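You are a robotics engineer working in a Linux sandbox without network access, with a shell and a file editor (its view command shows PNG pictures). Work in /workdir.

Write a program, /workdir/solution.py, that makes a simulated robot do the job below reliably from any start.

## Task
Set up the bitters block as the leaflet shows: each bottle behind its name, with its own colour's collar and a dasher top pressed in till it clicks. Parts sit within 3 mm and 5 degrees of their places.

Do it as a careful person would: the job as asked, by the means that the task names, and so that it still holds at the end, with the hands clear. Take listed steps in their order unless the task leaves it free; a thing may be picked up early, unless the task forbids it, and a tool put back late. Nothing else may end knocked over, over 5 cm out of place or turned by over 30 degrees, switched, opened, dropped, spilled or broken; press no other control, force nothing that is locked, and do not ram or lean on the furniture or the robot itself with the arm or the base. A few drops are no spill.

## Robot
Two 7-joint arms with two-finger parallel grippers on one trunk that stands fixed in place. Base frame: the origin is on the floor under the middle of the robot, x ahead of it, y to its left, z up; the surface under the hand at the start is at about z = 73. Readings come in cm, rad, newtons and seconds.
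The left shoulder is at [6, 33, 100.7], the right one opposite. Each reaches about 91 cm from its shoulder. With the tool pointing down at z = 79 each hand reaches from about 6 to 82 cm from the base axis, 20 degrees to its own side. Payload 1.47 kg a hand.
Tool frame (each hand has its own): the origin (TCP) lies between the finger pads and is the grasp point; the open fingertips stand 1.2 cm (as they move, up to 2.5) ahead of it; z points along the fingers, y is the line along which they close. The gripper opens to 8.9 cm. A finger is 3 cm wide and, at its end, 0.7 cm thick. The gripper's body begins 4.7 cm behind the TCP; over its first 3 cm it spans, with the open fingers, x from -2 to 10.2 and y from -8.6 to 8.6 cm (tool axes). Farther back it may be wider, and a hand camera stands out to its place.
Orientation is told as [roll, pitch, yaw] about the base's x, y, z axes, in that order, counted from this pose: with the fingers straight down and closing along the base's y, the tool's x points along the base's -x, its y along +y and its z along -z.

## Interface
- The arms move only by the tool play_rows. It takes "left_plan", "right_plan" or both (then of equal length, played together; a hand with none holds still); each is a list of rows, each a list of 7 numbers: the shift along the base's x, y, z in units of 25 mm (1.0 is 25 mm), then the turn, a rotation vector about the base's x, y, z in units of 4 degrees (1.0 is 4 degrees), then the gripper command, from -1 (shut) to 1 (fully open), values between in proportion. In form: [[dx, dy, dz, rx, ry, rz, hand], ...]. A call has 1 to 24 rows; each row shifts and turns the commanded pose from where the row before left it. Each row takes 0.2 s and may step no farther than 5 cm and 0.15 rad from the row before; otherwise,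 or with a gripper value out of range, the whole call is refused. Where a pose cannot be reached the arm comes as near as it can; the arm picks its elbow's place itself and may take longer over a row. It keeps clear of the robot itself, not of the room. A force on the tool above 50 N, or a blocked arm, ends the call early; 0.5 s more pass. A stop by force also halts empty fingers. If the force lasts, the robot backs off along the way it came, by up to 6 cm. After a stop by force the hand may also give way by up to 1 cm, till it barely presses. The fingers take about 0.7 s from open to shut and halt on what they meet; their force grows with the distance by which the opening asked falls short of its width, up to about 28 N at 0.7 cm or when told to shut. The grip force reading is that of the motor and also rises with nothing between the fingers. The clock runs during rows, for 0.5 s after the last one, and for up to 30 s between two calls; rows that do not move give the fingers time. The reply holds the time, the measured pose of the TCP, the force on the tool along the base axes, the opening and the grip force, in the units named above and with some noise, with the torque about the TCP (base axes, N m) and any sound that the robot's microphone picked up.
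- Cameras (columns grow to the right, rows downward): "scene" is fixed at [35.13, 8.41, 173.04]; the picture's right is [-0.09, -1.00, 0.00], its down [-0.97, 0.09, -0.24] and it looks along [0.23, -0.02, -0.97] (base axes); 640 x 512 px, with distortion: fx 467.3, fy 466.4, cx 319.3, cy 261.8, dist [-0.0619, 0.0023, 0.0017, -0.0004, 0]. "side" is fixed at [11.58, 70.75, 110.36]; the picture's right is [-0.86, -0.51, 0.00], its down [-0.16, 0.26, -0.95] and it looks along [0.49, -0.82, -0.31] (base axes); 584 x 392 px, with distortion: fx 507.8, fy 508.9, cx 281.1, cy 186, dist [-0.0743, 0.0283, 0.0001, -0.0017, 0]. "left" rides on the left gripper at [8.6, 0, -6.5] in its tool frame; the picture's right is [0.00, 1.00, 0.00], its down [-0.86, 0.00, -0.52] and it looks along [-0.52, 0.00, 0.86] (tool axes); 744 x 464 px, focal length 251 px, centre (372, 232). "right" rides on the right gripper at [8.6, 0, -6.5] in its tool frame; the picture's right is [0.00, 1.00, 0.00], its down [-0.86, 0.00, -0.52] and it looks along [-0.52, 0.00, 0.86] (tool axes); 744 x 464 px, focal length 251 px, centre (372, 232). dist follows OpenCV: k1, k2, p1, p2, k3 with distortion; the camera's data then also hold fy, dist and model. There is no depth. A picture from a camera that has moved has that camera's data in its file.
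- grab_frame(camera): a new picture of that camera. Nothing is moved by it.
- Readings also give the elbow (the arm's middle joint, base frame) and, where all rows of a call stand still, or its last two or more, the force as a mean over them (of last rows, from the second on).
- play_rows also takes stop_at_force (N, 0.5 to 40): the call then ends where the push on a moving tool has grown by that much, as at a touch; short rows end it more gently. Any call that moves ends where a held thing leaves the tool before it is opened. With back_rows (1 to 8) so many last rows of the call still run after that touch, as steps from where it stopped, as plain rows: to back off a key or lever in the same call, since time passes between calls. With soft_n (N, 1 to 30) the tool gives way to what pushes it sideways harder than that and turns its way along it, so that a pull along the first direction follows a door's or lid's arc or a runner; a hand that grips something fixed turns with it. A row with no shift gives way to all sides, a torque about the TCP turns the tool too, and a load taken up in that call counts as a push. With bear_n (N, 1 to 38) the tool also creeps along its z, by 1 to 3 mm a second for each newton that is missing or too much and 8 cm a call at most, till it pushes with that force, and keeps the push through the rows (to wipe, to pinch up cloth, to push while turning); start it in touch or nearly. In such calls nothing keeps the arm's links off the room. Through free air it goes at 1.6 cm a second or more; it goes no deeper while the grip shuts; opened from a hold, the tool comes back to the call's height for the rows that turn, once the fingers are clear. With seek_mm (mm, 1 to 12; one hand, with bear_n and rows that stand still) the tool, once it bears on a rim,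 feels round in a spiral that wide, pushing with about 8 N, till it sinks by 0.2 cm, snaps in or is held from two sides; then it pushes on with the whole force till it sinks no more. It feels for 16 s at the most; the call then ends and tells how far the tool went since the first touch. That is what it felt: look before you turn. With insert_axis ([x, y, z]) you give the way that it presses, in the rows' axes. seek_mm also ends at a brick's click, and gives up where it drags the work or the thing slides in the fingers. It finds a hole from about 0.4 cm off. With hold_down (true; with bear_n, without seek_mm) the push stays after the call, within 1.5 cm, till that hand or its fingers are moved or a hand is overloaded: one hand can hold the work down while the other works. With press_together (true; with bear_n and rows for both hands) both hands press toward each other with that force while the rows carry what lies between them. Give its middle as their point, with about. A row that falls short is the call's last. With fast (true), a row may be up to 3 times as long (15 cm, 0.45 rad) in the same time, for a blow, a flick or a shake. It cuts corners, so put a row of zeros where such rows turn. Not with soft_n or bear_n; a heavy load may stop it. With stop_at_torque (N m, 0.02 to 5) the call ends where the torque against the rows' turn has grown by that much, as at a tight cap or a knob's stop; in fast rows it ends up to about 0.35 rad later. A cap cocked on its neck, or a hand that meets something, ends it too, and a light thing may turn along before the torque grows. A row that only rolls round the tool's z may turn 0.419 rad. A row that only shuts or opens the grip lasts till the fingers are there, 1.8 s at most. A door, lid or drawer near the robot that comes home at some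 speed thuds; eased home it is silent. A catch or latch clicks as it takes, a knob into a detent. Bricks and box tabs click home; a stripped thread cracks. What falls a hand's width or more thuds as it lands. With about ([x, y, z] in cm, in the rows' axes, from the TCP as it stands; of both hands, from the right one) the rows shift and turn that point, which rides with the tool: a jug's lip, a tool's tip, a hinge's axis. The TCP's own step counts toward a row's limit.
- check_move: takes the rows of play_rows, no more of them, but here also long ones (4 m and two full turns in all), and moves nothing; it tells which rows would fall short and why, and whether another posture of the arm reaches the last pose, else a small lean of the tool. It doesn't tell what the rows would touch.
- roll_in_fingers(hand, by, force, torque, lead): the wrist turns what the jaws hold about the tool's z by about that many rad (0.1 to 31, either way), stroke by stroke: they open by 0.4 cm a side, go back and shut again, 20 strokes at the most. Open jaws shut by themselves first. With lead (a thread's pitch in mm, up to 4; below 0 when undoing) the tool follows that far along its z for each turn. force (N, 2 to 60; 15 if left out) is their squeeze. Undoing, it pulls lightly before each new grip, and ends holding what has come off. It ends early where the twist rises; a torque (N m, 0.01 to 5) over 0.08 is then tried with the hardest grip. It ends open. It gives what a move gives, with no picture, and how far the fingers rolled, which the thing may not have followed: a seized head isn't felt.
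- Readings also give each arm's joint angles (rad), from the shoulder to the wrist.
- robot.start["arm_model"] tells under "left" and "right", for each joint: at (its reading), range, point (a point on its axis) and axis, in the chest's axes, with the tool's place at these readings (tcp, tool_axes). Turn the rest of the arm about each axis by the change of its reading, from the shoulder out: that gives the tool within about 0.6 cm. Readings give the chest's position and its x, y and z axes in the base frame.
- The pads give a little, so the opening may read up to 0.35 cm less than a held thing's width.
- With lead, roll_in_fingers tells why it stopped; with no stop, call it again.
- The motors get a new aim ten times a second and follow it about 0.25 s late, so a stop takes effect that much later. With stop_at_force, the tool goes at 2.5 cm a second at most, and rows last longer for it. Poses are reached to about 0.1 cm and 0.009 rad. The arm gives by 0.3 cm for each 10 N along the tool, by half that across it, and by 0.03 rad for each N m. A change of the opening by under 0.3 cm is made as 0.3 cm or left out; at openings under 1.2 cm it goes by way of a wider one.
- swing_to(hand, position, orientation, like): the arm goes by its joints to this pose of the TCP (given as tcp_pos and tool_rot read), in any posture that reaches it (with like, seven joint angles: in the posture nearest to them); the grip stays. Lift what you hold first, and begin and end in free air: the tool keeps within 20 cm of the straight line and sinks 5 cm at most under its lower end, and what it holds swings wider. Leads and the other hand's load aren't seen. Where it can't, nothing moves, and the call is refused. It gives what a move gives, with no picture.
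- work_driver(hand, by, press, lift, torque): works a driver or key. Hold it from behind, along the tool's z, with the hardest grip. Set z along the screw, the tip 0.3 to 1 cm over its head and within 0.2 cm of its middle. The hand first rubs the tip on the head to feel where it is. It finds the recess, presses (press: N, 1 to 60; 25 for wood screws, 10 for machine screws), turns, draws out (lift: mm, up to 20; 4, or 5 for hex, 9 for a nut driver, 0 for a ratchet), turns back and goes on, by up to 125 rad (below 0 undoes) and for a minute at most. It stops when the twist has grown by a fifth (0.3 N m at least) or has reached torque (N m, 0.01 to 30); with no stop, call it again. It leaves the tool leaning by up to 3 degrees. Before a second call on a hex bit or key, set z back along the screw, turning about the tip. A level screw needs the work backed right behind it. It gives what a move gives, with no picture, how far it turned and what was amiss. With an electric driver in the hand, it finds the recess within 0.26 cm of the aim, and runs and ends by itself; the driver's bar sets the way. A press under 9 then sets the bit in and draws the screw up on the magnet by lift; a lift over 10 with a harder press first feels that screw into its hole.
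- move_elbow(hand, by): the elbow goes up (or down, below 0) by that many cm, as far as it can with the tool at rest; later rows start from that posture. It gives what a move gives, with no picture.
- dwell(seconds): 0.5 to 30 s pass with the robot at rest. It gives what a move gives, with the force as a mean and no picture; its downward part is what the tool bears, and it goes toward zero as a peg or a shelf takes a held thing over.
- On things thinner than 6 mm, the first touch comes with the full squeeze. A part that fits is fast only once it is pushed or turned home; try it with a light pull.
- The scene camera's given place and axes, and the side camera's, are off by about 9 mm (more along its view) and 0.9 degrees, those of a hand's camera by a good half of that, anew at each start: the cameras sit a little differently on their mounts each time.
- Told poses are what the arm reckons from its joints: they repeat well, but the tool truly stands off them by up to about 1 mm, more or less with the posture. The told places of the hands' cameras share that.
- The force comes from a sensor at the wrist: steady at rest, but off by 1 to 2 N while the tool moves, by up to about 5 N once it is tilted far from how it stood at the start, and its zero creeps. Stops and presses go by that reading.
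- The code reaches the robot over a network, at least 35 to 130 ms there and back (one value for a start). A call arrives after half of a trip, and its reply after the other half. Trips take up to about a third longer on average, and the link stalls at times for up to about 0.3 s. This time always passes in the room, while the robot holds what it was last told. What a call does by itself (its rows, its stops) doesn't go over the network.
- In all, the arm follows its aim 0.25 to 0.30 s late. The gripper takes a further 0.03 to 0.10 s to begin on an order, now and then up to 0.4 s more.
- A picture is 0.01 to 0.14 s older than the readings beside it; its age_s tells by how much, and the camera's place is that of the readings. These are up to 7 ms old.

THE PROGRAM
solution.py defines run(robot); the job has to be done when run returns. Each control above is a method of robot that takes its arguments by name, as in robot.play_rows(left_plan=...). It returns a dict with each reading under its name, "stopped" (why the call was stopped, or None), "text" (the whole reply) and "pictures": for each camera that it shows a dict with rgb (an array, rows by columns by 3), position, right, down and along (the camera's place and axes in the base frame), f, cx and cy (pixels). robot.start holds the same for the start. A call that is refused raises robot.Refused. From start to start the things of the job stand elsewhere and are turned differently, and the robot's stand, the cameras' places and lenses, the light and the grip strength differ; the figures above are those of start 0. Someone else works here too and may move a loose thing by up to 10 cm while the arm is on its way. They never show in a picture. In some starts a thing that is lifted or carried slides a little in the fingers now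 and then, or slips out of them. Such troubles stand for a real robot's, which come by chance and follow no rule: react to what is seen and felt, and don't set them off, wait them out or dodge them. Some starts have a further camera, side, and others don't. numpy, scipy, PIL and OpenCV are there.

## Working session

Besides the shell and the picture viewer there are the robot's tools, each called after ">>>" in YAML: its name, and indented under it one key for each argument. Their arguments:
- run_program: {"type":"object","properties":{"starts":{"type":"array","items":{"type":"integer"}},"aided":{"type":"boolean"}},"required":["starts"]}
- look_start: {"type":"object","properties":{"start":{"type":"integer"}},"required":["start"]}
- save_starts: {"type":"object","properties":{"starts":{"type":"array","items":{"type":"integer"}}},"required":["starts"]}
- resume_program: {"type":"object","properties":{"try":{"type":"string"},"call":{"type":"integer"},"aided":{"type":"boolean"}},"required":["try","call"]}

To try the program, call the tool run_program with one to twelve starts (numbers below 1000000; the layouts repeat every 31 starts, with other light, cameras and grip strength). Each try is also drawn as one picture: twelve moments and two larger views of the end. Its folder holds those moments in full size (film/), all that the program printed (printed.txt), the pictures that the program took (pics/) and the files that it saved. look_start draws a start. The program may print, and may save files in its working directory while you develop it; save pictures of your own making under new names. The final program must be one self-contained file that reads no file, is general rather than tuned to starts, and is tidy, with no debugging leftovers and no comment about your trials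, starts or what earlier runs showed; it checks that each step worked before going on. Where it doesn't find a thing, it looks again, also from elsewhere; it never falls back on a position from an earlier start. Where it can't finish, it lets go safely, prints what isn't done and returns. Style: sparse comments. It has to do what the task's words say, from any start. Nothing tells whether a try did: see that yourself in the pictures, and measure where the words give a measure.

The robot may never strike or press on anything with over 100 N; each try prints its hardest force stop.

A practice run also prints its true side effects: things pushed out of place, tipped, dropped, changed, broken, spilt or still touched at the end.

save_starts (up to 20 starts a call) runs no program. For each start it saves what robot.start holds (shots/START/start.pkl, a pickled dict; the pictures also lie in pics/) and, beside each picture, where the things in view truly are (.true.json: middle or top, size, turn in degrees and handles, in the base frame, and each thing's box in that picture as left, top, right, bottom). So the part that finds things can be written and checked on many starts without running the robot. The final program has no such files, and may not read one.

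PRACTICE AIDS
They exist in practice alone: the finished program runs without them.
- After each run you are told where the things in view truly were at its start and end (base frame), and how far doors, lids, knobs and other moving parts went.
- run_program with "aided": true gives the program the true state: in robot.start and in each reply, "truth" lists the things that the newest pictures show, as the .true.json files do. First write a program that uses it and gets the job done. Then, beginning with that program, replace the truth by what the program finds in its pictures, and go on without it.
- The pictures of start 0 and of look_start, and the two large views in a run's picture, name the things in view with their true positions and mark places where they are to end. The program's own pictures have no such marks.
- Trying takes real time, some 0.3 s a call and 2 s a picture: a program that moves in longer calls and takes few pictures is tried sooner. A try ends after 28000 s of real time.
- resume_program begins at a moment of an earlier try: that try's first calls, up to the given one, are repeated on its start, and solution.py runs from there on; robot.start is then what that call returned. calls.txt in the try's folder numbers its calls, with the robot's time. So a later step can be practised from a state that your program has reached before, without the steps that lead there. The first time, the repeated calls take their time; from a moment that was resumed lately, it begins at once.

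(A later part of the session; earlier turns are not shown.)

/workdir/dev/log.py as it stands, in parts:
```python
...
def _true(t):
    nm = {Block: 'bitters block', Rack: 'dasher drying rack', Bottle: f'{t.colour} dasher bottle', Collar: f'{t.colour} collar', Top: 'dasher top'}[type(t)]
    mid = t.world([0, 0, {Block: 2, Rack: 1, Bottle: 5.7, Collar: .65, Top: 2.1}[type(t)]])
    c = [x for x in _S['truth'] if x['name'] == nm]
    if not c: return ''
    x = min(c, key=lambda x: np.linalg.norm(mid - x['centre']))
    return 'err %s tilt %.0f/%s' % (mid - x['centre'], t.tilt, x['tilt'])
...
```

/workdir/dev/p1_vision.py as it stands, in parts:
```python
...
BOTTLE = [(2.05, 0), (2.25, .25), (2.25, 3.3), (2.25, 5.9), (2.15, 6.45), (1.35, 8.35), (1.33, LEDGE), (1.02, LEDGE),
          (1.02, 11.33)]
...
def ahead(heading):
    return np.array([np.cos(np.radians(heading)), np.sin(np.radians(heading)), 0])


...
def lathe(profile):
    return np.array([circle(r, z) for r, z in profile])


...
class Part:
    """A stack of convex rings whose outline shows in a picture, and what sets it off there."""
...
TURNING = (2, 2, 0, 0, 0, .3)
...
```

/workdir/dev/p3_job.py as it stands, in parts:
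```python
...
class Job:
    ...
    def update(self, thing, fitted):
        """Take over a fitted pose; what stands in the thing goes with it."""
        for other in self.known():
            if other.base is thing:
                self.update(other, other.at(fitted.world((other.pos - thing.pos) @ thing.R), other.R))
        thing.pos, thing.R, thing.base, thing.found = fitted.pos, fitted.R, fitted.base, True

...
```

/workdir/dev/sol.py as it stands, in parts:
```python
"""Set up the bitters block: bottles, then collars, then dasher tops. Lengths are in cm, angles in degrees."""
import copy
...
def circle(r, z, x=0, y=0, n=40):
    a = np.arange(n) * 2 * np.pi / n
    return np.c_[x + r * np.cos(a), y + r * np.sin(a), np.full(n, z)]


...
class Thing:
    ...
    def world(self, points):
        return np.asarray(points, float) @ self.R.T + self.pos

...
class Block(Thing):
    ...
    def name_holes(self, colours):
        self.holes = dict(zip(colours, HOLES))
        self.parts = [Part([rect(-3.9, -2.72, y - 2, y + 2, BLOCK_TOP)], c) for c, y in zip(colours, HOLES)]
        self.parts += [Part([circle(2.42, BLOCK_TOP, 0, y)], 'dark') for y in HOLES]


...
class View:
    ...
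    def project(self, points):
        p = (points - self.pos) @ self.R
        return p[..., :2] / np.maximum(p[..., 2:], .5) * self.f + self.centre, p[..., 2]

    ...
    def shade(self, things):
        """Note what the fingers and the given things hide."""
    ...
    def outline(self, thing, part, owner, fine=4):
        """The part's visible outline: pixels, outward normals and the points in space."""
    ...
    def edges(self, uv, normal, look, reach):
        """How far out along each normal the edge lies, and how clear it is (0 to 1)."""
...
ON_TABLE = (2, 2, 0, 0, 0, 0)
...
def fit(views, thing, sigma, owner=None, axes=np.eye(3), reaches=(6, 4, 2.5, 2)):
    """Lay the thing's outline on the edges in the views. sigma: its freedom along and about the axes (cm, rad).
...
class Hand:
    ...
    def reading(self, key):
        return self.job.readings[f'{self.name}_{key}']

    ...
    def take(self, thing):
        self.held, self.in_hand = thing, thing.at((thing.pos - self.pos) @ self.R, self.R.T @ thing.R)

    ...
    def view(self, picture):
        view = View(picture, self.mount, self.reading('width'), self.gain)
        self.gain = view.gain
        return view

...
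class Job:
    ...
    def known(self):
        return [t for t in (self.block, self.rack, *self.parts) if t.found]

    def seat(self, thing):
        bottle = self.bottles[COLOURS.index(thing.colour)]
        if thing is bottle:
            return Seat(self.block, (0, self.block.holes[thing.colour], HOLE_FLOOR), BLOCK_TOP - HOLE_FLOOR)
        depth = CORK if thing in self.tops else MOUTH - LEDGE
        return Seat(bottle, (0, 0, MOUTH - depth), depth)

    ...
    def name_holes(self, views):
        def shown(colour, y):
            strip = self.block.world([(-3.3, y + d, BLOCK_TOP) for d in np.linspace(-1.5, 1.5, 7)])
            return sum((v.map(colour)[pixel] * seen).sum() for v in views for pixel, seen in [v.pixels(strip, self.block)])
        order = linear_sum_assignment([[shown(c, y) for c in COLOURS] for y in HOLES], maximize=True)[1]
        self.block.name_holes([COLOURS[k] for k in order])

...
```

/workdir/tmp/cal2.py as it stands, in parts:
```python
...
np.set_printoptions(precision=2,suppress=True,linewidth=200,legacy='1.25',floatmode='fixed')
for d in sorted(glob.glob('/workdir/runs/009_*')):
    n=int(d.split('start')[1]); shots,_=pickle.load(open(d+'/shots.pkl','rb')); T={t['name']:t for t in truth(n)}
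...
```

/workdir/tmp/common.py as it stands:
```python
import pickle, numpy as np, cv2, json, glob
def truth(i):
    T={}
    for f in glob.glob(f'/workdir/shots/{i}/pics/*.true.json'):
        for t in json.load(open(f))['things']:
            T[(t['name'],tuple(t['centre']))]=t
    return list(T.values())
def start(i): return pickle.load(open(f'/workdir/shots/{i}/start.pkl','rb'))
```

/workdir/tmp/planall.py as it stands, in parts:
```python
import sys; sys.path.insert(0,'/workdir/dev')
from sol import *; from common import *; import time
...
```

```bash
cd /workdir; grep -v "look k\|play\|swin" runs/011_start4/log.txt | sed -n '31,$p' | cut -c1-150 | grep -v "locate block" | head -75; echo; grep -A28 "PLAN red top" runs/011_start4/log.txt | cut -c1-200; grep -B8 -A3 -m1 "pressed" runs/011_start4/log.txt | cut -c1-260
```

```text
  60.9 PLAN red bottle 0.6 left -60 26 (1.9s)
  69.3  locate red bottle True [ 63.13 -12.27  73.  ] q ([0.95], 1) err [-0.17  0.03 -0.  ] tilt 0/0 (0.0s)
  70.7  locate red bottle True [ 63.14 -12.31  73.  ] q ([0.86], 1) err [-0.16 -0.01 -0.  ] tilt 0/0 (0.0s)
  74.1  picked True [-5.06  0.03 10.86] (11.1s)
  80.8  in hand [-4.84  0.11 11.26] axis [ 0.39 -0.   -0.92] q ([0.9, 0.9, 0.77, 0.76], 9) err [-0.08 -0.14 -0.31] tilt 3/0 (0.1s)
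  86.8  lowered short -0.17 heading -45 lean 23 (6.1s)
  89.0 PLAN orange bottle 0.1 left -30 20 (0.9s)
  91.7  locate orange bottle True [71.14 31.1  73.  ] q ([0.95], 1) err [-0.16 -0.1  -0.  ] tilt 0/0 (0.0s)
  93.1  locate orange bottle True [71.14 31.1  73.  ] q ([0.88], 1) err [-0.16 -0.1  -0.  ] tilt 0/0 (0.0s)
  96.5  picked True [-4.14 -0.05 11.21] (7.7s)
 102.0  in hand [-4.15 -0.03 11.25] axis [ 0.34  0.01 -0.94] q ([0.83, 0.83, 0.82, 0.77], 9) err [-0.2  -0.09 -0.06] tilt 0/0 (0.2s)
 105.4  lowered short 2.14 heading -15 lean 20 (2.9s)
 105.4 TROUBLE attempt the orange bottle did not go in
 109.5  in hand [-4.21 -0.05 11.3 ] axis [ 0.34  0.01 -0.94] q ([0.87, 0.82, 0.82, 0.8], 9) err [-0.25  0.02 -0.18] tilt 1/1 (0.3s)
 115.4  lowered short -0.14 heading -15 lean 20 (4.9s)
 117.9 PLAN green bottle 0.2 left 45 20 (0.7s)
 121.8  locate green bottle True [63.57 36.57 73.  ] q ([0.86], 1) err [-0.23 -0.03 -0.  ] tilt 0/0 (0.0s)
 123.1  locate green bottle True [63.59 36.57 73.  ] q ([0.83], 1) err [-0.21 -0.03 -0.  ] tilt 0/0 (0.0s)
 126.5  picked True [-4.09 -0.02 11.15] (9.0s)
 134.4  in hand [-4.05  0.03 11.07] axis [ 0.35  0.   -0.94] q ([0.97, 0.92, 0.74, 0.72], 9) err [-0.09 -0.01  0.07] tilt 0/0 (0.1s)
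 138.5  lowered short 2.25 heading -30 lean 20 (3.4s)
 138.5 TROUBLE attempt the green bottle did not go in
 144.3  in hand [-4.04  0.05 10.97] axis [ 0.36  0.   -0.93] q ([0.97, 0.93, 0.73, 0.67], 9) err [-0.16 -0.08  0.15] tilt 0/1 (0.1s)
 149.0  lowered short 0.20 heading -30 lean 21 (5.0s)
 151.2 PLAN blue bottle 0.1 left 0 26 (1.8s)
 155.5  locate blue bottle True [61.51 -5.08 73.  ] q ([0.96], 1) err [-0.19  0.02 -0.  ] tilt 0/0 (0.0s)
 156.9  locate blue bottle True [61.53 -5.07 73.  ] q ([0.9], 1) err [-0.17  0.03 -0.  ] tilt 0/0 (0.0s)
 160.4  picked True [-5.12  0.04 10.77] (10.0s)
 166.9  in hand [-5.06  0.06 10.68] axis [ 0.44 -0.   -0.9 ] q ([1.0, 0.98, 0.86, 0.8], 9) err [-0.07 -0.05  0.11] tilt 1/0 (0.1s)
 173.3  lowered short 0.07 heading -30 lean 26 (5.0s)
 175.5 PLAN red collar 0.4 left -60 20 (1.1s)
 179.6  locate red collar True [61.05 29.14 73.  ] q ([1.0], 1) err [-0.15 -0.06  0.05] tilt 0/0 (0.0s)
 182.1  locate red collar True [61.03 29.13 73.  ] q ([1.0], 1) err [-0.17 -0.07  0.05] tilt 0/0 (0.0s)
 186.3  picked True [-1.   -0.    2.81] (10.0s)
 191.5  locate red bottle True [70.9  20.27 74.4 ] q ([0.7], 1) err [ 0.   -0.03 -0.  ] tilt 0/0 (0.0s)
 191.5  in hand [-1.08  0.    2.74] axis [ 0.35 -0.   -0.94] q ([0.99, 0.99, 0.99, 0.99], 9) err [-0.1  -0.03 -0.  ] tilt 1/0 (0.2s)
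 197.6  lowered short 0.04 heading -0 lean 21 (5.9s)
 199.9 PLAN orange collar 0.7 left -60 20 (0.7s)
 204.0  locate orange collar True [53.18 35.93 73.  ] q ([1.0], 1) err [-0.12 -0.07  0.05] tilt 0/0 (0.1s)
 205.8  locate orange collar True [53.18 35.99 73.  ] q ([0.98], 1) err [-0.12 -0.01  0.05] tilt 0/0 (0.0s)
 209.0  picked True [-1.15 -0.    2.87] (9.4s)
 215.2  locate orange bottle True [71.45 12.94 74.4 ] q ([0.53], 1) err [-0.15 -0.06 -0.  ] tilt 0/0 (0.0s)
 215.2  in hand [-1.06  0.04  2.76] axis [ 0.35  0.   -0.94] q ([1.0, 1.0, 1.0, 1.0], 9) err [-0.18 -0.03  0.01] tilt 0/0 (0.5s)
 220.7  lowered short 0.11 heading -15 lean 20 (5.9s)
 223.1 PLAN green collar 0.3 left 30 20 (1.0s)
 226.8  locate green collar True [61.13  2.66 73.  ] q ([0.91], 1) err [-0.17 -0.04  0.05] tilt 0/0 (0.0s)
 228.6  locate green collar True [61.12  2.65 73.  ] q ([0.93], 1) err [-0.18 -0.05  0.05] tilt 0/0 (0.0s)
 233.8  picked True [-1.05  0.    2.79] (11.2s)
 239.0  locate green bottle True [71.91  5.52 74.4 ] q ([0.76], 1) err [-0.19 -0.08  0.  ] tilt 0/0 (0.0s)
 239.0  in hand [-1.03  0.04  2.82] axis [ 0.36  0.   -0.93] q ([0.94, 0.94, 0.94, 0.94], 9) err [-0.09 -0.04  0.04] tilt 1/0 (0.1s)
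 244.4  lowered short -0.01 heading -30 lean 20 (6.7s)
 246.7 PLAN blue collar 0.6 right 75 20 (1.8s)
 258.7  locate blue collar True [49.59 24.52 73.  ] q ([0.96], 1) err [-0.11  0.02  0.05] tilt 0/0 (0.0s)
 260.4  locate blue collar True [49.6  24.53 73.  ] q ([0.78], 1) err [-0.1   0.03  0.05] tilt 0/0 (0.1s)
 264.1  picked True [-1.08 -0.    2.78] (16.9s)
 269.2  locate blue bottle True [72.47 -1.81 74.4 ] q ([0.8], 1) err [-0.13  0.09  0.  ] tilt 0/0 (0.0s)
 269.2  in hand [-1.09 -0.11  2.79] axis [ 0.37  0.   -0.93] q ([0.92, 0.91, 0.91, 0.91], 9) err [-0.13  0.02 -0.02] tilt 2/0 (0.1s)
 277.0  lowered short -0.00 heading 30 lean 22 (7.3s)
 279.3 PLAN red top 0.9 left -105 20 (0.9s)
 290.8  locate rack True [50.82 -4.85 73.  ] q ([1.0], 1) err [-0.18 -0.05 -0.  ] tilt 0/0 (0.0s)
 290.8  locate red top True [49.79 -7.   73.6 ] q ([0.59], 1) err [-0.21  0.    0.  ] tilt 0/0 (0.1s)
 292.4  locate rack True [50.85 -4.81 73.  ] q ([1.0], 1) err [-0.15 -0.01 -0.  ] tilt 0/0 (0.0s)
 292.4  locate red top True [49.81 -6.99 73.6 ] q ([0.67], 1) err [-0.19  0.01  0.  ] tilt 0/0 (0.0s)
 295.9  picked True [-1.51  0.    4.13] (16.8s)
 301.8  locate red bottle True [70.9  20.23 74.4 ] q ([0.7], 1) err [-0.   -0.07 -0.  ] tilt 0/0 (0.0s)
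 301.8  in hand [-1.63  0.01  4.09] axis [ 0.35  0.01 -0.94] q ([0.7, 0.7, 0.69, 0.59], 9) err [-0.16 -0.1  -0.05] tilt 1/0 (0.3s)
 305.5  lowered short 1.38 heading -15 lean 21 (2.7s)
 305.5 TROUBLE attempt the red top did not go in
 307.6  locate red bottle True [70.86 20.2  74.4 ] q ([0.75], 1) err [-0.04 -0.1  -0.  ] tilt 0/0 (0.0s)
 307.6  in hand [-1.6   0.02  4.12] axis [ 0.34  0.02 -0.94] q ([0.68, 0.68, 0.66, 0.63], 9) err [-0.17 -0.04 -0.05] tilt 1/0 (0.2s)
 312.8  lowered short 0.14 heading -15 lean 20 (5.5s)
 319.1  pressed False [ 0.65 -0.05 -0.49] (14.1s)
 319.1 TROUBLE attempt the red top did not click
 322.8  locate red bottle True [70.88 20.32 74.4 ] q ([0.48], 1) err [ 3.68 -0.88 -5.3 ] tilt 0/0 (0.0s)
 322.8  in hand [-1.87  0.06  4.27] axis [ 0.33  0.02 -0.94] q ([0.5, 0.49, 0.48, 0.45], 9) err [-0.23 -0.04 -0.71] tilt 1/0 (0.1s)

 279.3 PLAN red top 0.9 left -105 20 (0.9s)
 279.3   #176 play r 17  [ 48.03 -41.99 101.91] F [ 0.5 -0.4  0.3] w 4.47 j [ 0.4 -0.4 -0.5  2.3 -0.2  1.  -0.1] 
 284.3   #177 swin r 0  [ 48.04 -42.01 101.99] F [ 0.2 -0.5 -0.1] w 4.47 j [-0.2 -0.3 -0.   2.3  0.1  1.  -0.3] 
 285.8   #178 play l 21  [49.85 -6.98 90.68] F [0.2 0.  0.5] w 3.72 j [ 0.4  0.4  0.3  1.8  0.3  0.9 -1.3] 
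 290.8   look k=52
 290.8  locate rack True [50.82 -4.85 73.  ] q ([1.0], 1) err [-0.18 -0.05 -0.  ] tilt 0/0 (0.0s)
 290.8  locate red top True [49.79 -7.   73.6 ] q ([0.59], 1) err [-0.21  0.    0.  ] tilt 0/0 (0.1s)
 290.8   #180 play l 4  [49.79 -6.96 81.48] F [ 0.  -0.1  0.8] w 3.72 j [ 0.4  0.5  0.3  1.9  0.3  0.7 -1.4] 
 292.4   look k=53
 292.4  locate rack True [50.85 -4.81 73.  ] q ([1.0], 1) err [-0.15 -0.01 -0.  ] tilt 0/0 (0.0s)
 292.4  locate red top True [49.81 -6.99 73.6 ] q ([0.67], 1) err [-0.19  0.01  0.  ] tilt 0/0 (0.0s)
 292.4   #182 play l 8 {'stop_at_force': 4} [49.81 -6.98 77.98] F [ 0.  -0.2  0.3] w 3.72 j [ 0.4  0.6  0.3  1.9  0.3  0.6 -1.4] 
 294.8   #183 play l 1  [49.81 -6.97 78.  ] F [ 0.4 -0.1  0.4] w 2.47 j [ 0.4  0.6  0.3  1.9  0.3  0.6 -1.4] 
 295.9  picked True [-1.51  0.    4.13] (16.8s)
 295.9   #184 play l 5  [49.77 -6.94 90.69] F [ 0.1 -0.3  0. ] w 2.47 j [ 0.3  0.4  0.3  1.8  0.3  0.9 -1.3] 
 297.5   #185 play l 18  [67.23 21.41 93.55] F [ 0.  -0.6  0.6] w 2.47 j [ 0.3  0.3 -0.1  1.9  0.1  0.6 -0.1] 
 301.8   look k=54
 301.8  locate block True [71.57  9.21 73.  ] q ([0.78], 1) err [-0.13 -0.09 -0.  ] tilt 0/0 (0.1s)
 301.8  locate red bottle True [70.9  20.23 74.4 ] q ([0.7], 1) err [-0.   -0.07 -0.  ] tilt 0/0 (0.0s)
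 301.8   look k=55
 301.8  in hand [-1.63  0.01  4.09] axis [ 0.35  0.01 -0.94] q ([0.7, 0.7, 0.69, 0.59], 9) err [-0.16 -0.1  -0.05] tilt 1/0 (0.3s)
 301.8   #188 play l 3  [71.01 20.17 91.14] F [ 0.  -0.5  0.3] w 2.47 j [ 0.3  0.5 -0.1  1.7  0.1  0.6 -0.1] 
 303.6   #189 play l 11 {'stop_at_force': 4} [71.03 20.2  90.18] F [ 0.1 -0.3  1.4] w 2.47 j [ 0.3  0.5 -0.1  1.7  0.1  0.6 -0.2] {'stopped': 'stopped in row 6 (left hand): the force on the tool chang
 305.5  lowered short 1.38 heading -15 lean 21 (2.7s)
 305.5 TROUBLE attempt the red top did not go in
 305.5   #190 play l 1  [70.98 20.21 90.77] F [-0.1 -0.5  0.3] w 2.47 j [ 0.3  0.5 -0.1  1.7  0.1  0.6 -0.2] 
 306.3   #191 play l 3  [67.23 21.2  93.47] F [ 0.6 -0.3  0.2] w 2.47 j [ 0.3  0.3 -0.1  1.9  0.1  0.6 -0.2] 
 307.6   look k=56
 307.6  locate block True [71.55  9.22 73.  ] q ([0.79], 1) err [-0.15 -0.08 -0.  ] tilt 0/0 (0.0s)
 307.6   look k=57
 307.6  in hand [-1.6   0.02  4.12] axis [ 0.34  0.02 -0.94] q ([0.68, 0.68, 0.66, 0.63], 9) err [-0.17 -0.04 -0.05] tilt 1/0 (0.2s)
 307.6   #194 play l 3  [70.98 20.14 91.19] F [-0.1 -1.   0.2] w 2.47 j [ 0.3  0.5 -0.1  1.7  0.1  0.6 -0.2] 
 309.3   #195 play l 1  [70.95 20.17 91.22] F [ 0.5 -0.6  0.5] w 2.47 j [ 0.3  0.5 -0.1  1.7  0.1  0.6 -0.2] 
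 310.1   #196 play l 11 {'stop_at_force': 4} [71.05 20.25 88.96] F [-0.3 -0.6  1.3] w 2.47 j [ 0.3  0.5 -0.1  1.7  0.2  0.6 -0.2] {'stopped': 'stopped in row 11 (left hand): the force on the tool changed by as much as was asked; the '}
 312.8  lowered short 0.14 heading -15 lean 20 (5.5s)
 312.8   #197 play l 13 {'stop_at_force': 38} [71.23 20.19 88.93] F [-3.1  0.1 16.3] w 2.47 j [ 0.3  0.5 -0.1  1.7  0.1  0.6 -0.2] 
 316.1   #198 play l 12 {'stop_at_force': 38} [71.49 20.16 88.33] F [-3.5  0.2 24.7] w 2.47 j [ 0.3  0.5 -0.1  1.7  0.2  0.5 -0.2] {'heard': 'snap'}
 319.1  pressed False [ 0.65 -0.05 -0.49] (14.1s)
 319.1 TROUBLE attempt the red top did not click
 319.1   #199 play l 2  [70.98 20.23 88.44] F [ 0.1 -0.3 -0.2] w 2.47 j [ 0.3  0.5 -0.1  1.7  0.1  0.6 -0.2] 
 320.3   #200 play l 2  [70.98 20.23 90.87] F [ 0.5 -0.2 -0.5] w 2.47 j [ 0.3  0.5 -0.1  1.7  0.1  0.6 -0.2] 
```

```bash
cd /workdir; grep -h "swin\|REFUSED" -B1 runs/011_start2/log.txt | cut -c1-120 | head -40; grep "PLAN red top" -B3 -m1 runs/011_start23/log.txt | cut -c1-200;  grep "top" runs/011_start23/log.txt | head -9
```

```text
   0.0   #1 play l 15  [ 49.95  23.97 101.  ] F [ 0.  -0.2  0.2] w 8.9 j [ 1.5 -0.3 -1.3  2.   0.   1.3 -1.7] 
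   3.7   #2 swin l 0  [ 49.96  23.97 101.  ] F [ 0.  -0.2  0.6] w 8.9 j [ 0.1 -0.  -0.1  2.   0.3  1.3 -1.9] 
--
  20.9   #12 play l 8  [ 48.04  41.97 101.99] F [-0.2 -0.3 -0.3] w 8.9 j [ 0.3 -0.4 -0.5  2.3 -0.1  1.  -0.1] 
  23.3   #13 swin l 0  [ 48.03  41.99 101.98] F [ 0.2 -0.3 -0.2] w 8.9 j [-0.2 -0.3 -0.   2.3  0.1  1.  -0.3] 
--
  24.6   #14 play r 15  [ 49.96 -24.08 100.98] F [-0.3  0.   0.1] w 8.9 j [ 1.3 -0.1 -1.2  2.   0.1  1.3 -1.8] 
  40.1   #15 swin r 0  [ 49.99 -23.99 101.03] F [0.  0.3 0.1] w 8.9 j [ 0.1 -0.  -0.   2.   0.3  1.3 -1.9] 
--
  57.1   #25 play r 8  [ 48.   -42.   101.96] F [-0.3  0.3 -0.1] w 8.9 j [ 0.3 -0.4 -0.5  2.3 -0.1  1.  -0.1] 
  59.5   #26 swin r 0  [ 47.98 -41.98 102.  ] F [-0.1  0.2  0.2] w 8.9 j [-0.2 -0.3 -0.   2.3  0.1  1.  -0.3] 
--
 185.0   #119 play r 24  [48.16  4.96 90.75] F [0.  0.3 0.1] w 4.48 j [ 0.   0.3  0.6  1.9  0.3  0.8 -1.4] 
 191.6   #120 swin r 0  [48.15  4.96 90.7 ] F [-0.2  0.2  0. ] w 4.48 j [ 0.6  0.3  0.   1.9  0.6  0.9 -1.6] 
--
 252.2   #167 play r 10  [57.5   4.53 90.73] F [-0.2  0.2  0. ] w 4.51 j [ 1.3  0.6 -0.7  1.7 -0.   0.7  1. ] 
 255.9   #168 swin r 0  [57.45  4.47 90.74] F [-0.1  0.2  0.1] w 4.51 j [ 0.7  0.5  0.   1.7 -0.5  0.8  1.3] 
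--
 264.3   #175 play r 15  [64.24 -8.42 92.18] F [-0.1  0.5  0. ] w 3.07 j [-0.2  0.4  0.6  1.8  0.1  0.6 -0.8] 
 268.0   #176 swin r 0  [64.17 -8.42 92.16] F [-0.1  0.3  0. ] w 3.07 j [ 0.3  0.4  0.   1.8  0.5  0.7 -1.1] 
 312.0  lowered short -0.00 heading 0 lean 27 (7.3s)
 312.0   #186 play r 1  [74.3  -8.58 86.1 ] F [-0.2  0.  -0.2] w 4.5 j [ 0.4  0.7 -0.   1.5 -0.3  0.5  0.6] 
 313.1   #187 play r 3  [74.21 -8.6  90.77] F [ 0.2 -0.1 -0.3] w 4.5 j [ 0.4  0.6 -0.   1.5 -0.3  0.6  0.6] 
 314.3 PLAN red top 12.3 right -24 90 (0.1s)
  25.9  locate red top True [ 72.33 -27.2   74.25] q ([0.64, 0.61, 0.41, 0.4], 16) err [22.27 -9.28 -1.45] tilt 90/0 (2.9s)
  25.9  locate orange top True [ 66.49 -50.66  74.25] q ([0.58, 0.54, 0.41, 0.4], 16) err [ 14.57 -34.35  -1.45] tilt 90/0 (2.1s)
  25.9  locate green top False [0. 0. 0.] q ([0.63, 0.58, 0.41, 0.4], 22) err [-53.5   8.9 -73.6] tilt 0/0 (3.3s)
  25.9  locate blue top False [0. 0. 0.] q ([0.63, 0.58, 0.41, 0.4], 22) err [-53.5   8.9 -73.6] tilt 0/0 (3.7s)
  74.4  locate red top True [ 71.97 -27.04  74.25] q ([0.62], 1) err [21.8  -9.48 -1.45] tilt 90/0 (0.0s)
  74.4  locate orange top True [ 66.31 -50.42  74.25] q ([0.45], 1) err [ 14.37 -34.11  -1.45] tilt 90/0 (0.0s)
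  74.4  locate green top True [ 52.05 -18.3   73.6 ] q ([0.78, 0.74, 0.72, 0.68], 4) err [-0.05  0.1  -0.  ] tilt 0/0 (0.1s)
  74.4  locate blue top True [53.45 -8.8  73.6 ] q ([0.74, 0.72, 0.68], 3) err [-0.05  0.1   0.  ] tilt 0/0 (0.1s)
  84.6   #32 play r 8 {'stop_at_force': 4} [ 64.48 -20.93  84.85] F [ 0.  -0.2  0.2] w 4.15 j [ 0.   0.4  0.3  2.  -1.   0.6  1.6] 
```

```bash
cd /workdir; cat > tmp/replay.py <<'E'
import sys; sys.path.insert(0,'/workdir/dev')
import sol; from sol import *; import pickle,glob,json,time
from common import start
np.set_printoptions(precision=2,suppress=True,linewidth=200,legacy='1.25')
class R: pass
_st=start(0)
def looks(run):
    d='/workdir/runs/'+run; L=[]
    with open(d+'/looks.pkl','rb') as f:
        while True:
            try: L.append(pickle.load(f))
            except EOFError: break
    F=[f for f in sorted(glob.glob(d+'/pics/*.png'),key=lambda f:int(f.split('/')[-1].split('_')[0])) if not f.split('/')[-1].startswith('000')]
    for l,f in zip(L,F): l['file']=f; assert l['hand'] in f
    for h in ('left','right'):
        m=[l for l in L if l['hand']==h]
        for l in m: l['final_mount']=m[-1]['mount']
    return L
def picture(f):
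    p=json.load(open(f[:-3]+'json')); p['rgb']=cv2.imread(f)[:,:,::-1]; return p
def state(l,final=True):
    r=R(); r.start=_st; j=Job(r); j.readings=l['readings']; T=[j.block,j.rack,*j.parts]
    for t,(p,Rm,fo,b) in zip(T,l['things']): t.pos,t.R,t.found,t.base=p,Rm,fo,(T[b] if b is not None else None)
    if len(l['holes'])==4: j.block.name_holes(l['holes'])
    h=j.hands[l['hand']=='right']; h.mount=l['final_mount' if final else 'mount'].copy(); h.gain=l['gain']; h.heading,h.lean=l['heading'],l['lean']
    if l['held'] is not None: h.take(T[l['held']])
    v=h.view(picture(l['file'])); v.shade(j.known())
    return j,h,v
def true(l,t):
    nm={Block:'bitters block',Rack:'dasher drying rack',Bottle:f'{t.colour} dasher bottle',Collar:f'{t.colour} collar',Top:'dasher top'}[type(t)]
    mid=t.world([0,0,{Block:2,Rack:1,Bottle:5.7,Collar:.65,Top:2.1}[type(t)]])
    c=[x for x in l['truth'] if x['name']==nm]
    if not c: return np.full(3,np.nan)
    x=min(c,key=lambda x:np.linalg.norm(mid-x['centre'])); return mid-x['centre']
def draw(view,things,centre,half=60,Z=4,text='',owners=None,gain=1.4,dots=True):
    im=np.clip(view.img*gain,0,255).astype(np.uint8)[:,:,::-1]
    lo=np.round(view.project(np.array(centre,float))[0]-half)
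    out=cv2.warpAffine(im,np.array([[Z,0,-lo[0]*Z],[0,Z,-lo[1]*Z]],float),(int(2*half*Z),)*2,flags=cv2.INTER_CUBIC)
    for th,ow in zip(things,owners or things):
        for part in th.parts:
            o=view.outline(th,part,ow)
            if o is None or not dots: continue
            off,cl=view.edges(o[0],o[1],part.look,2.5)
            for p,n,f,c in zip(o[0],o[1],off,cl):
                cv2.circle(out,tuple(np.int32((p-lo)*Z)),1,(255,255,0) if c>.5 and abs(f)<1 else (255,0,255),-1)
    out=np.ascontiguousarray(out[::-1,::-1]); cv2.putText(out,text,(4,16),0,.5,(0,255,255),1); return out
def grid(L,cols,f='/workdir/tmp/m0.png'):
    while len(L)%cols: L=L+[L[0]*0]
    cv2.imwrite(f,np.vstack([np.hstack(L[i:i+cols]) for i in range(0,len(L),cols)]))
E
cat > tmp/a.py <<'E'
from replay import *
G=[]
for run in ('011_start2','011_start4','011_start9'):
    L=looks(run); last=None
    for l in L:
        if l['held'] is not None and l['held']>=6 and l['held']!=last:
            last=l['held']; j,h,v=state(l); b=j.seat(h.held).base
            f,q=fit([v],b,ON_TABLE)
            G.append(draw(v,[f],f.world([0,0,9]),45,4,f'{run[4:]} k{l["k"]} q{q:.2f} {(true(l,f)-true(l,j.block))[:2]}',[b]))
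grid(G,5)
E
cd tmp; python a.py
```

```text
(no output)
```

View /workdir/tmp/m0.png

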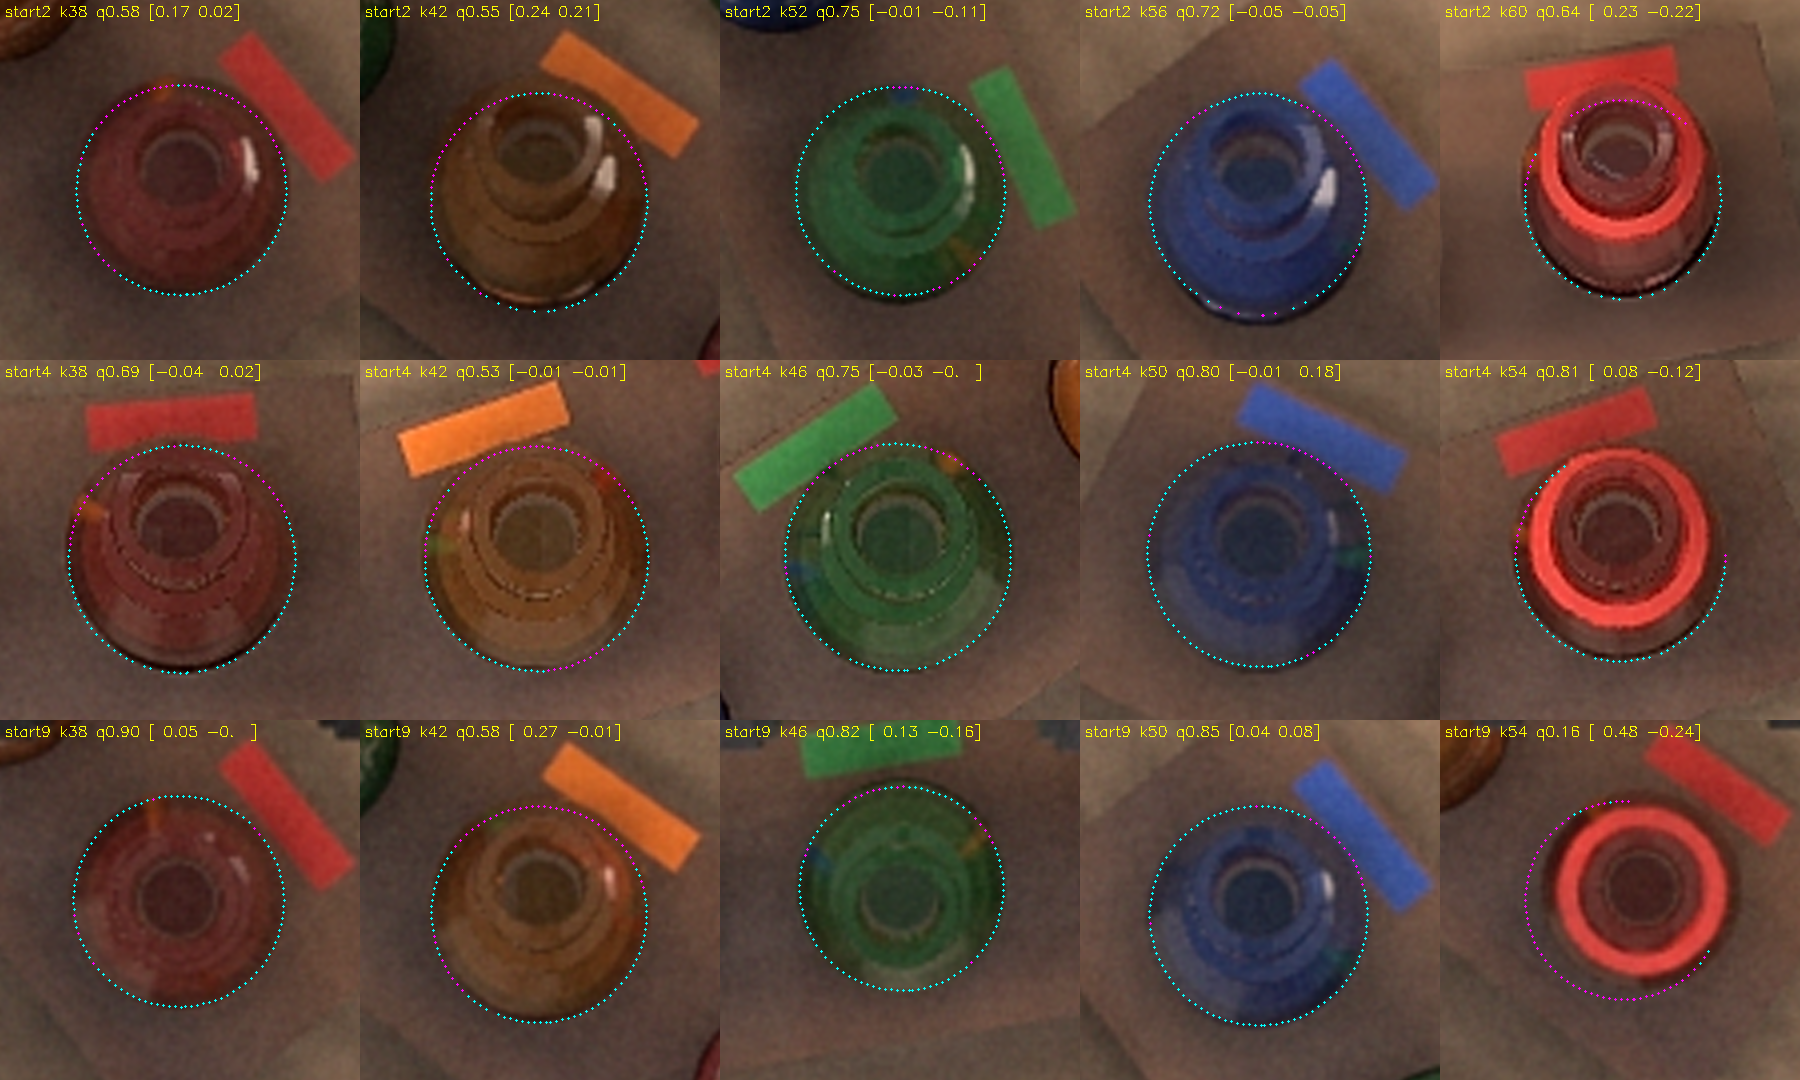

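```bash
cd /workdir; cat > tmp/b.py <<'E'
from replay import *
D=[]
for run in ('011_start2','011_start4','011_start9','011_start23'):
    L=looks(run); seen={}
    for l in L:
        if l['held'] is not None and l['held']>=6:
            j,h,v=state(l); b=j.seat(h.held).base
            key=(l['held'],tuple(np.round(h.pos)))
            if key in seen or abs(true(l,b)[2])>.5: continue
            seen[key]=1
            bl,q=fit([v],j.block,TURNING); j.update(j.block,bl); e0=true(l,bl)
            b.pos=j.seat(b).pos; v.shade(j.known())
            D.append((run,l,j,h,v,b,e0))
print(len(D))
keep=lambda p:p[:,2]>3.6
def body(look): return Part(lathe(BOTTLE[2:]),look,keep=keep)
def ring(r,z,look): return Part([circle(r,z)],look)
M={'hole':None,'colour':lambda b:[body(b.colour)],'dark':lambda b:[body('dark')],'any':lambda b:[body('any')],
 'mouth dark':lambda b:[ring(.725,11.4,'dark')],'mouth any':lambda b:[ring(.725,11.4,'any')],'mouth.76 dark':lambda b:[ring(.76,11.4,'dark')],'mouth.8 dark':lambda b:[ring(.8,11.4,'dark')],'lip any':lambda b:[ring(1.02,11.33,'any')],
 'dark+mouth':lambda b:[body('dark'),ring(.76,11.4,'dark')],'any+mouth+lip':lambda b:[body('any'),ring(.76,11.4,'dark'),ring(1.02,11.33,'any')]}
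for nm,f in M.items():
    E=[];Q=[]
    for run,l,j,h,v,b,e0 in D:
        x,q=b,0
        if f:
            b.upper=f(b); x,q=fit([v],b,(.15,.15,0,0,0,0),reaches=(3,2,2))
        e=(true(l,x)-e0)[:2]; a=ahead(h.heading)[:2]; E.append([e@a,a[0]*e[1]-a[1]*e[0]]); Q.append(q)
    E=np.array(E); print('%-14s'%nm,'mean',E.mean(0),'sd',E.std(0),'max %.2f'%np.linalg.norm(E,axis=1).max(),'q',np.percentile(Q,[0,25,50]))
E
cd tmp; python b.py
```

```text
20
hole           mean [-0.01  0.01] sd [0.06 0.06] max 0.19 q [0. 0. 0.]
colour         mean [ 0.02 -0.02] sd [0.11 0.05] max 0.32 q [0.36 0.63 0.74]
dark           mean [ 0.02 -0.01] sd [0.11 0.04] max 0.33 q [0.3  0.41 0.53]
any            mean [-0.02 -0.  ] sd [0.08 0.05] max 0.17 q [0.42 0.68 0.77]
mouth dark     mean [-0.02 -0.02] sd [0.06 0.07] max 0.21 q [0.11 0.31 0.46]
mouth any      mean [0.01 0.  ] sd [0.05 0.08] max 0.18 q [0.41 0.53 0.73]
mouth.76 dark  mean [-0.02  0.01] sd [0.06 0.11] max 0.27 q [0.08 0.27 0.44]
mouth.8 dark   mean [-0.04  0.04] sd [0.07 0.1 ] max 0.22 q [0.12 0.27 0.33]
lip any        mean [0.04 0.05] sd [0.07 0.09] max 0.22 q [0.39 0.51 0.58]
dark+mouth     mean [-0.01 -0.01] sd [0.06 0.05] max 0.16 q [0.22 0.4  0.47]
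any+mouth+lip  mean [-0.   -0.01] sd [0.06 0.05] max 0.18 q [0.38 0.51 0.6 ]
```

```bash
cd /workdir; sed -n 186,190p runs/011_start4/calls.txt; cat > solution.py <<'E'
import numpy as np
def run(robot):
    def show(tag,r):
        print(tag,r['clock'],r['left_tcp_pos'],r['left_tool_rot'],'F',r['left_contact_force'],'T',r['left_ft_torque'],r['left_width'],{a:b for a,b in r.items() if not a.startswith(('left_','right_','chest','stopped in')) and 'joints allow' not in a and a not in('text','clock','pictures','truth') and b})
    def sh(by,n=1,**k): return robot.play_rows(left_plan=[[*(np.array(by)/2.5/n),0,0,0,-1]]*n,**k)
    def tr():
        print([(t['name'],t['centre'],t['tilt']) for t in robot.grab_frame(camera='left')['truth'] if t['name'] in('dasher top','red dasher bottle','bitters block') and t['centre'][0]>65])
    show('side',sh((.15,0,0)))
    show('touch',sh((0,0,-3),10,stop_at_force=4)); tr()
    show('dwell',robot.dwell(seconds=1))
    show('seek',sh((0,0,0),5,bear_n=36,seek_mm=5,insert_axis=[0,0,-1])); tr()
    show('dwell',robot.dwell(seconds=1))
    show('open',robot.play_rows(left_plan=[[0,0,0,0,0,0,-.15]])); tr()
    show('up',robot.play_rows(left_plan=[[0,0,.5,0,0,0,-.15]]*4)); tr()
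E
```

```text
186 301.9 s grab_frame
187 302.1 s grab_frame
188 303.6 s play_rows
189 305.5 s play_rows
190 306.3 s play_rows
```

>>> resume_program:
  try: "011_start4"
  call: 188
  aided: true

```text
start 4: the program ran to its end; ended at 322 s after 11 calls; force stops 0; side effects: none; picture: runs/012_start4/film.png
truly, at the start (base frame, cm): bitters block middle [71.7, 9.3, 75.0], turned -86.0 degrees; red dasher bottle middle [63.3, -12.3, 78.7], turned -161.0 degrees; red collar middle [61.2, 29.2, 73.6], turned -94.0 degrees; orange dasher bottle middle [71.3, 31.2, 78.7], turned -93.0 degrees; orange collar middle [53.3, 36.0, 73.6], turned -93.0 degrees; green dasher bottle middle [63.8, 36.6, 78.7], turned 9.0 degrees; green collar middle [61.3, 2.7, 73.6], turned -112.0 degrees; blue dasher bottle middle [61.7, -5.1, 78.7], turned 4.0 degrees; blue collar middle [49.7, 24.5, 73.6], turned -99.0 degrees; dasher top middle [54.1, 1.7, 75.7], turned -115.0 degrees; dasher top middle [52.0, -2.7, 75.7], turned -115.0 degrees; dasher top middle [50.0, -7.0, 75.7], turned -115.0 degrees; dasher top middle [47.9, -11.3, 75.7], turned -115.0 degrees; dasher drying rack middle [51.0, -4.8, 74.0], turned -115.0 degrees; tree arm middle [56.7, -28.3, 73.8], turned -88.0 degrees; tree arm middle [65.1, -28.3, 73.8], turned -93.0 degrees
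truly, at the end (base frame, cm): bitters block middle [71.7, 9.3, 75.0], turned -86.0 degrees; red dasher bottle middle [71.0, 20.3, 80.1], turned -144.0 degrees; red collar middle [71.1, 20.2, 83.6], turned -37.0 degrees; orange dasher bottle middle [71.6, 13.0, 80.1], turned -79.0 degrees; orange collar middle [71.6, 13.0, 83.6], turned -49.0 degrees; green dasher bottle middle [72.1, 5.6, 80.1], turned -66.0 degrees; green collar middle [72.1, 5.6, 83.6], turned -172.0 degrees; blue dasher bottle middle [72.6, -1.9, 80.1], turned -26.0 degrees; blue collar middle [72.6, -1.9, 83.6], turned -145.0 degrees; dasher top middle [54.1, 1.7, 75.7], turned -116.0 degrees; dasher top middle [52.0, -2.7, 75.7], turned -116.0 degrees; dasher top middle [71.0, 20.3, 86.5], turned -26.0 degrees; dasher top middle [47.9, -11.3, 75.7], turned -116.0 degrees; leaflet middle [90.6, 8.9, 86.3], turned -92.0 degrees; tree arm middle [56.4, -44.2, 73.8], turned -91.0 degrees; tree arm middle [56.7, -28.3, 73.8], turned -88.0 degrees
side 304.4 [71.12, 20.19, 91.19] [-0.002, 0.358, 2.881] F [0.5, -0.7, 0.5] T [0.1, 0.09, 0.03] 2.47 {}
touch 306.3 [71.16, 20.14, 90.18] [0.0, 0.363, 2.881] F [0.1, -0.9, 0.9] T [0.12, 0.04, 0.04] 2.47 {'stopped': "stopped in row 7 (left hand): the force on the tool changed by as much as was asked; the commanded pose now lies on the row's line, as far along as the tool got"}
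[('bitters block', [71.7, 9.3, 75.0], 0), ('red dasher bottle', [70.9, 20.3, 80.1], 0), ('dasher top', [71.3, 20.2, 87.9], 1)]
dwell 308.0 [71.16, 20.15, 90.18] [0.0, 0.363, 2.881] F [0.2, -0.5, 0.7] T [0.08, 0.06, 0.02] 2.47 {}
seek 317.9 [71.15, 20.16, 87.13] [-0.007, 0.361, 2.878] F [-1.3, -0.2, 2.6] T [0.03, 0.15, -0.01] 2.44 {'stopped': 'stopped in row 5 (left hand): it sank and bears again, or is held from two sides; the commanded pose is now the measured one', 'the left tool went since the first touch': [-0.06, 0.0, -3.06], 'heard': 'snap'}
[('bitters block', [71.7, 9.3, 75.0], 0), ('red dasher bottle', [71.0, 20.3, 80.1], 0), ('dasher top', [71.0, 20.3, 86.5], 0)]
dwell 319.6 [71.13, 20.19, 87.12] [-0.007, 0.365, 2.878] F [-0.8, -0.6, 2.9] T [0.02, 0.13, 0.0] 2.44 {}
open 320.7 [71.11, 20.21, 86.99] [-0.007, 0.363, 2.878] F [0.2, -0.6, 0.9] T [0.1, 0.06, 0.02] 3.8 {}
[('bitters block', [71.7, 9.3, 75.0], 0), ('red dasher bottle', [71.0, 20.3, 80.1], 0), ('dasher top', [71.0, 20.3, 86.5], 0)]
up 322.2 [71.13, 20.2, 92.01] [-0.007, 0.363, 2.878] F [0.1, -0.4, 0.8] T [0.07, 0.05, 0.02] 3.8 {}
[('bitters block', [71.7, 9.3, 75.0], 0), ('red dasher bottle', [71.0, 20.3, 80.1], 0), ('dasher top', [71.0, 20.3, 86.5], 0)]
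```

```bash
cd /workdir; grep -h -o "'heard': '[^']*'" runs/011_*/log.txt | sort | uniq -c; cat > tmp/a.py <<'E'
from replay import *
G=[]
for run in ('011_start2','011_start4','011_start9'):
    L=looks(run); last=None; seen={}
    for l in L:
        if l['held'] is not None:
            seen[l['held']]=seen.get(l['held'],0)+1
            if l['held'] in (2,3,5,6,10) and seen[l['held']]==(3 if l['held']<6 else 2):
                j,h,v=state(l); t=h.held
                G.append(draw(v,[t],t.world([0,0,5 if l['held']<6 else 1.5]),60,3,f'{run[4:]} k{l["k"]} {(true(l,t))}'))
grid(G,5)
E
cd tmp; python a.py
```

```text
      1 'heard': 'snap'
```

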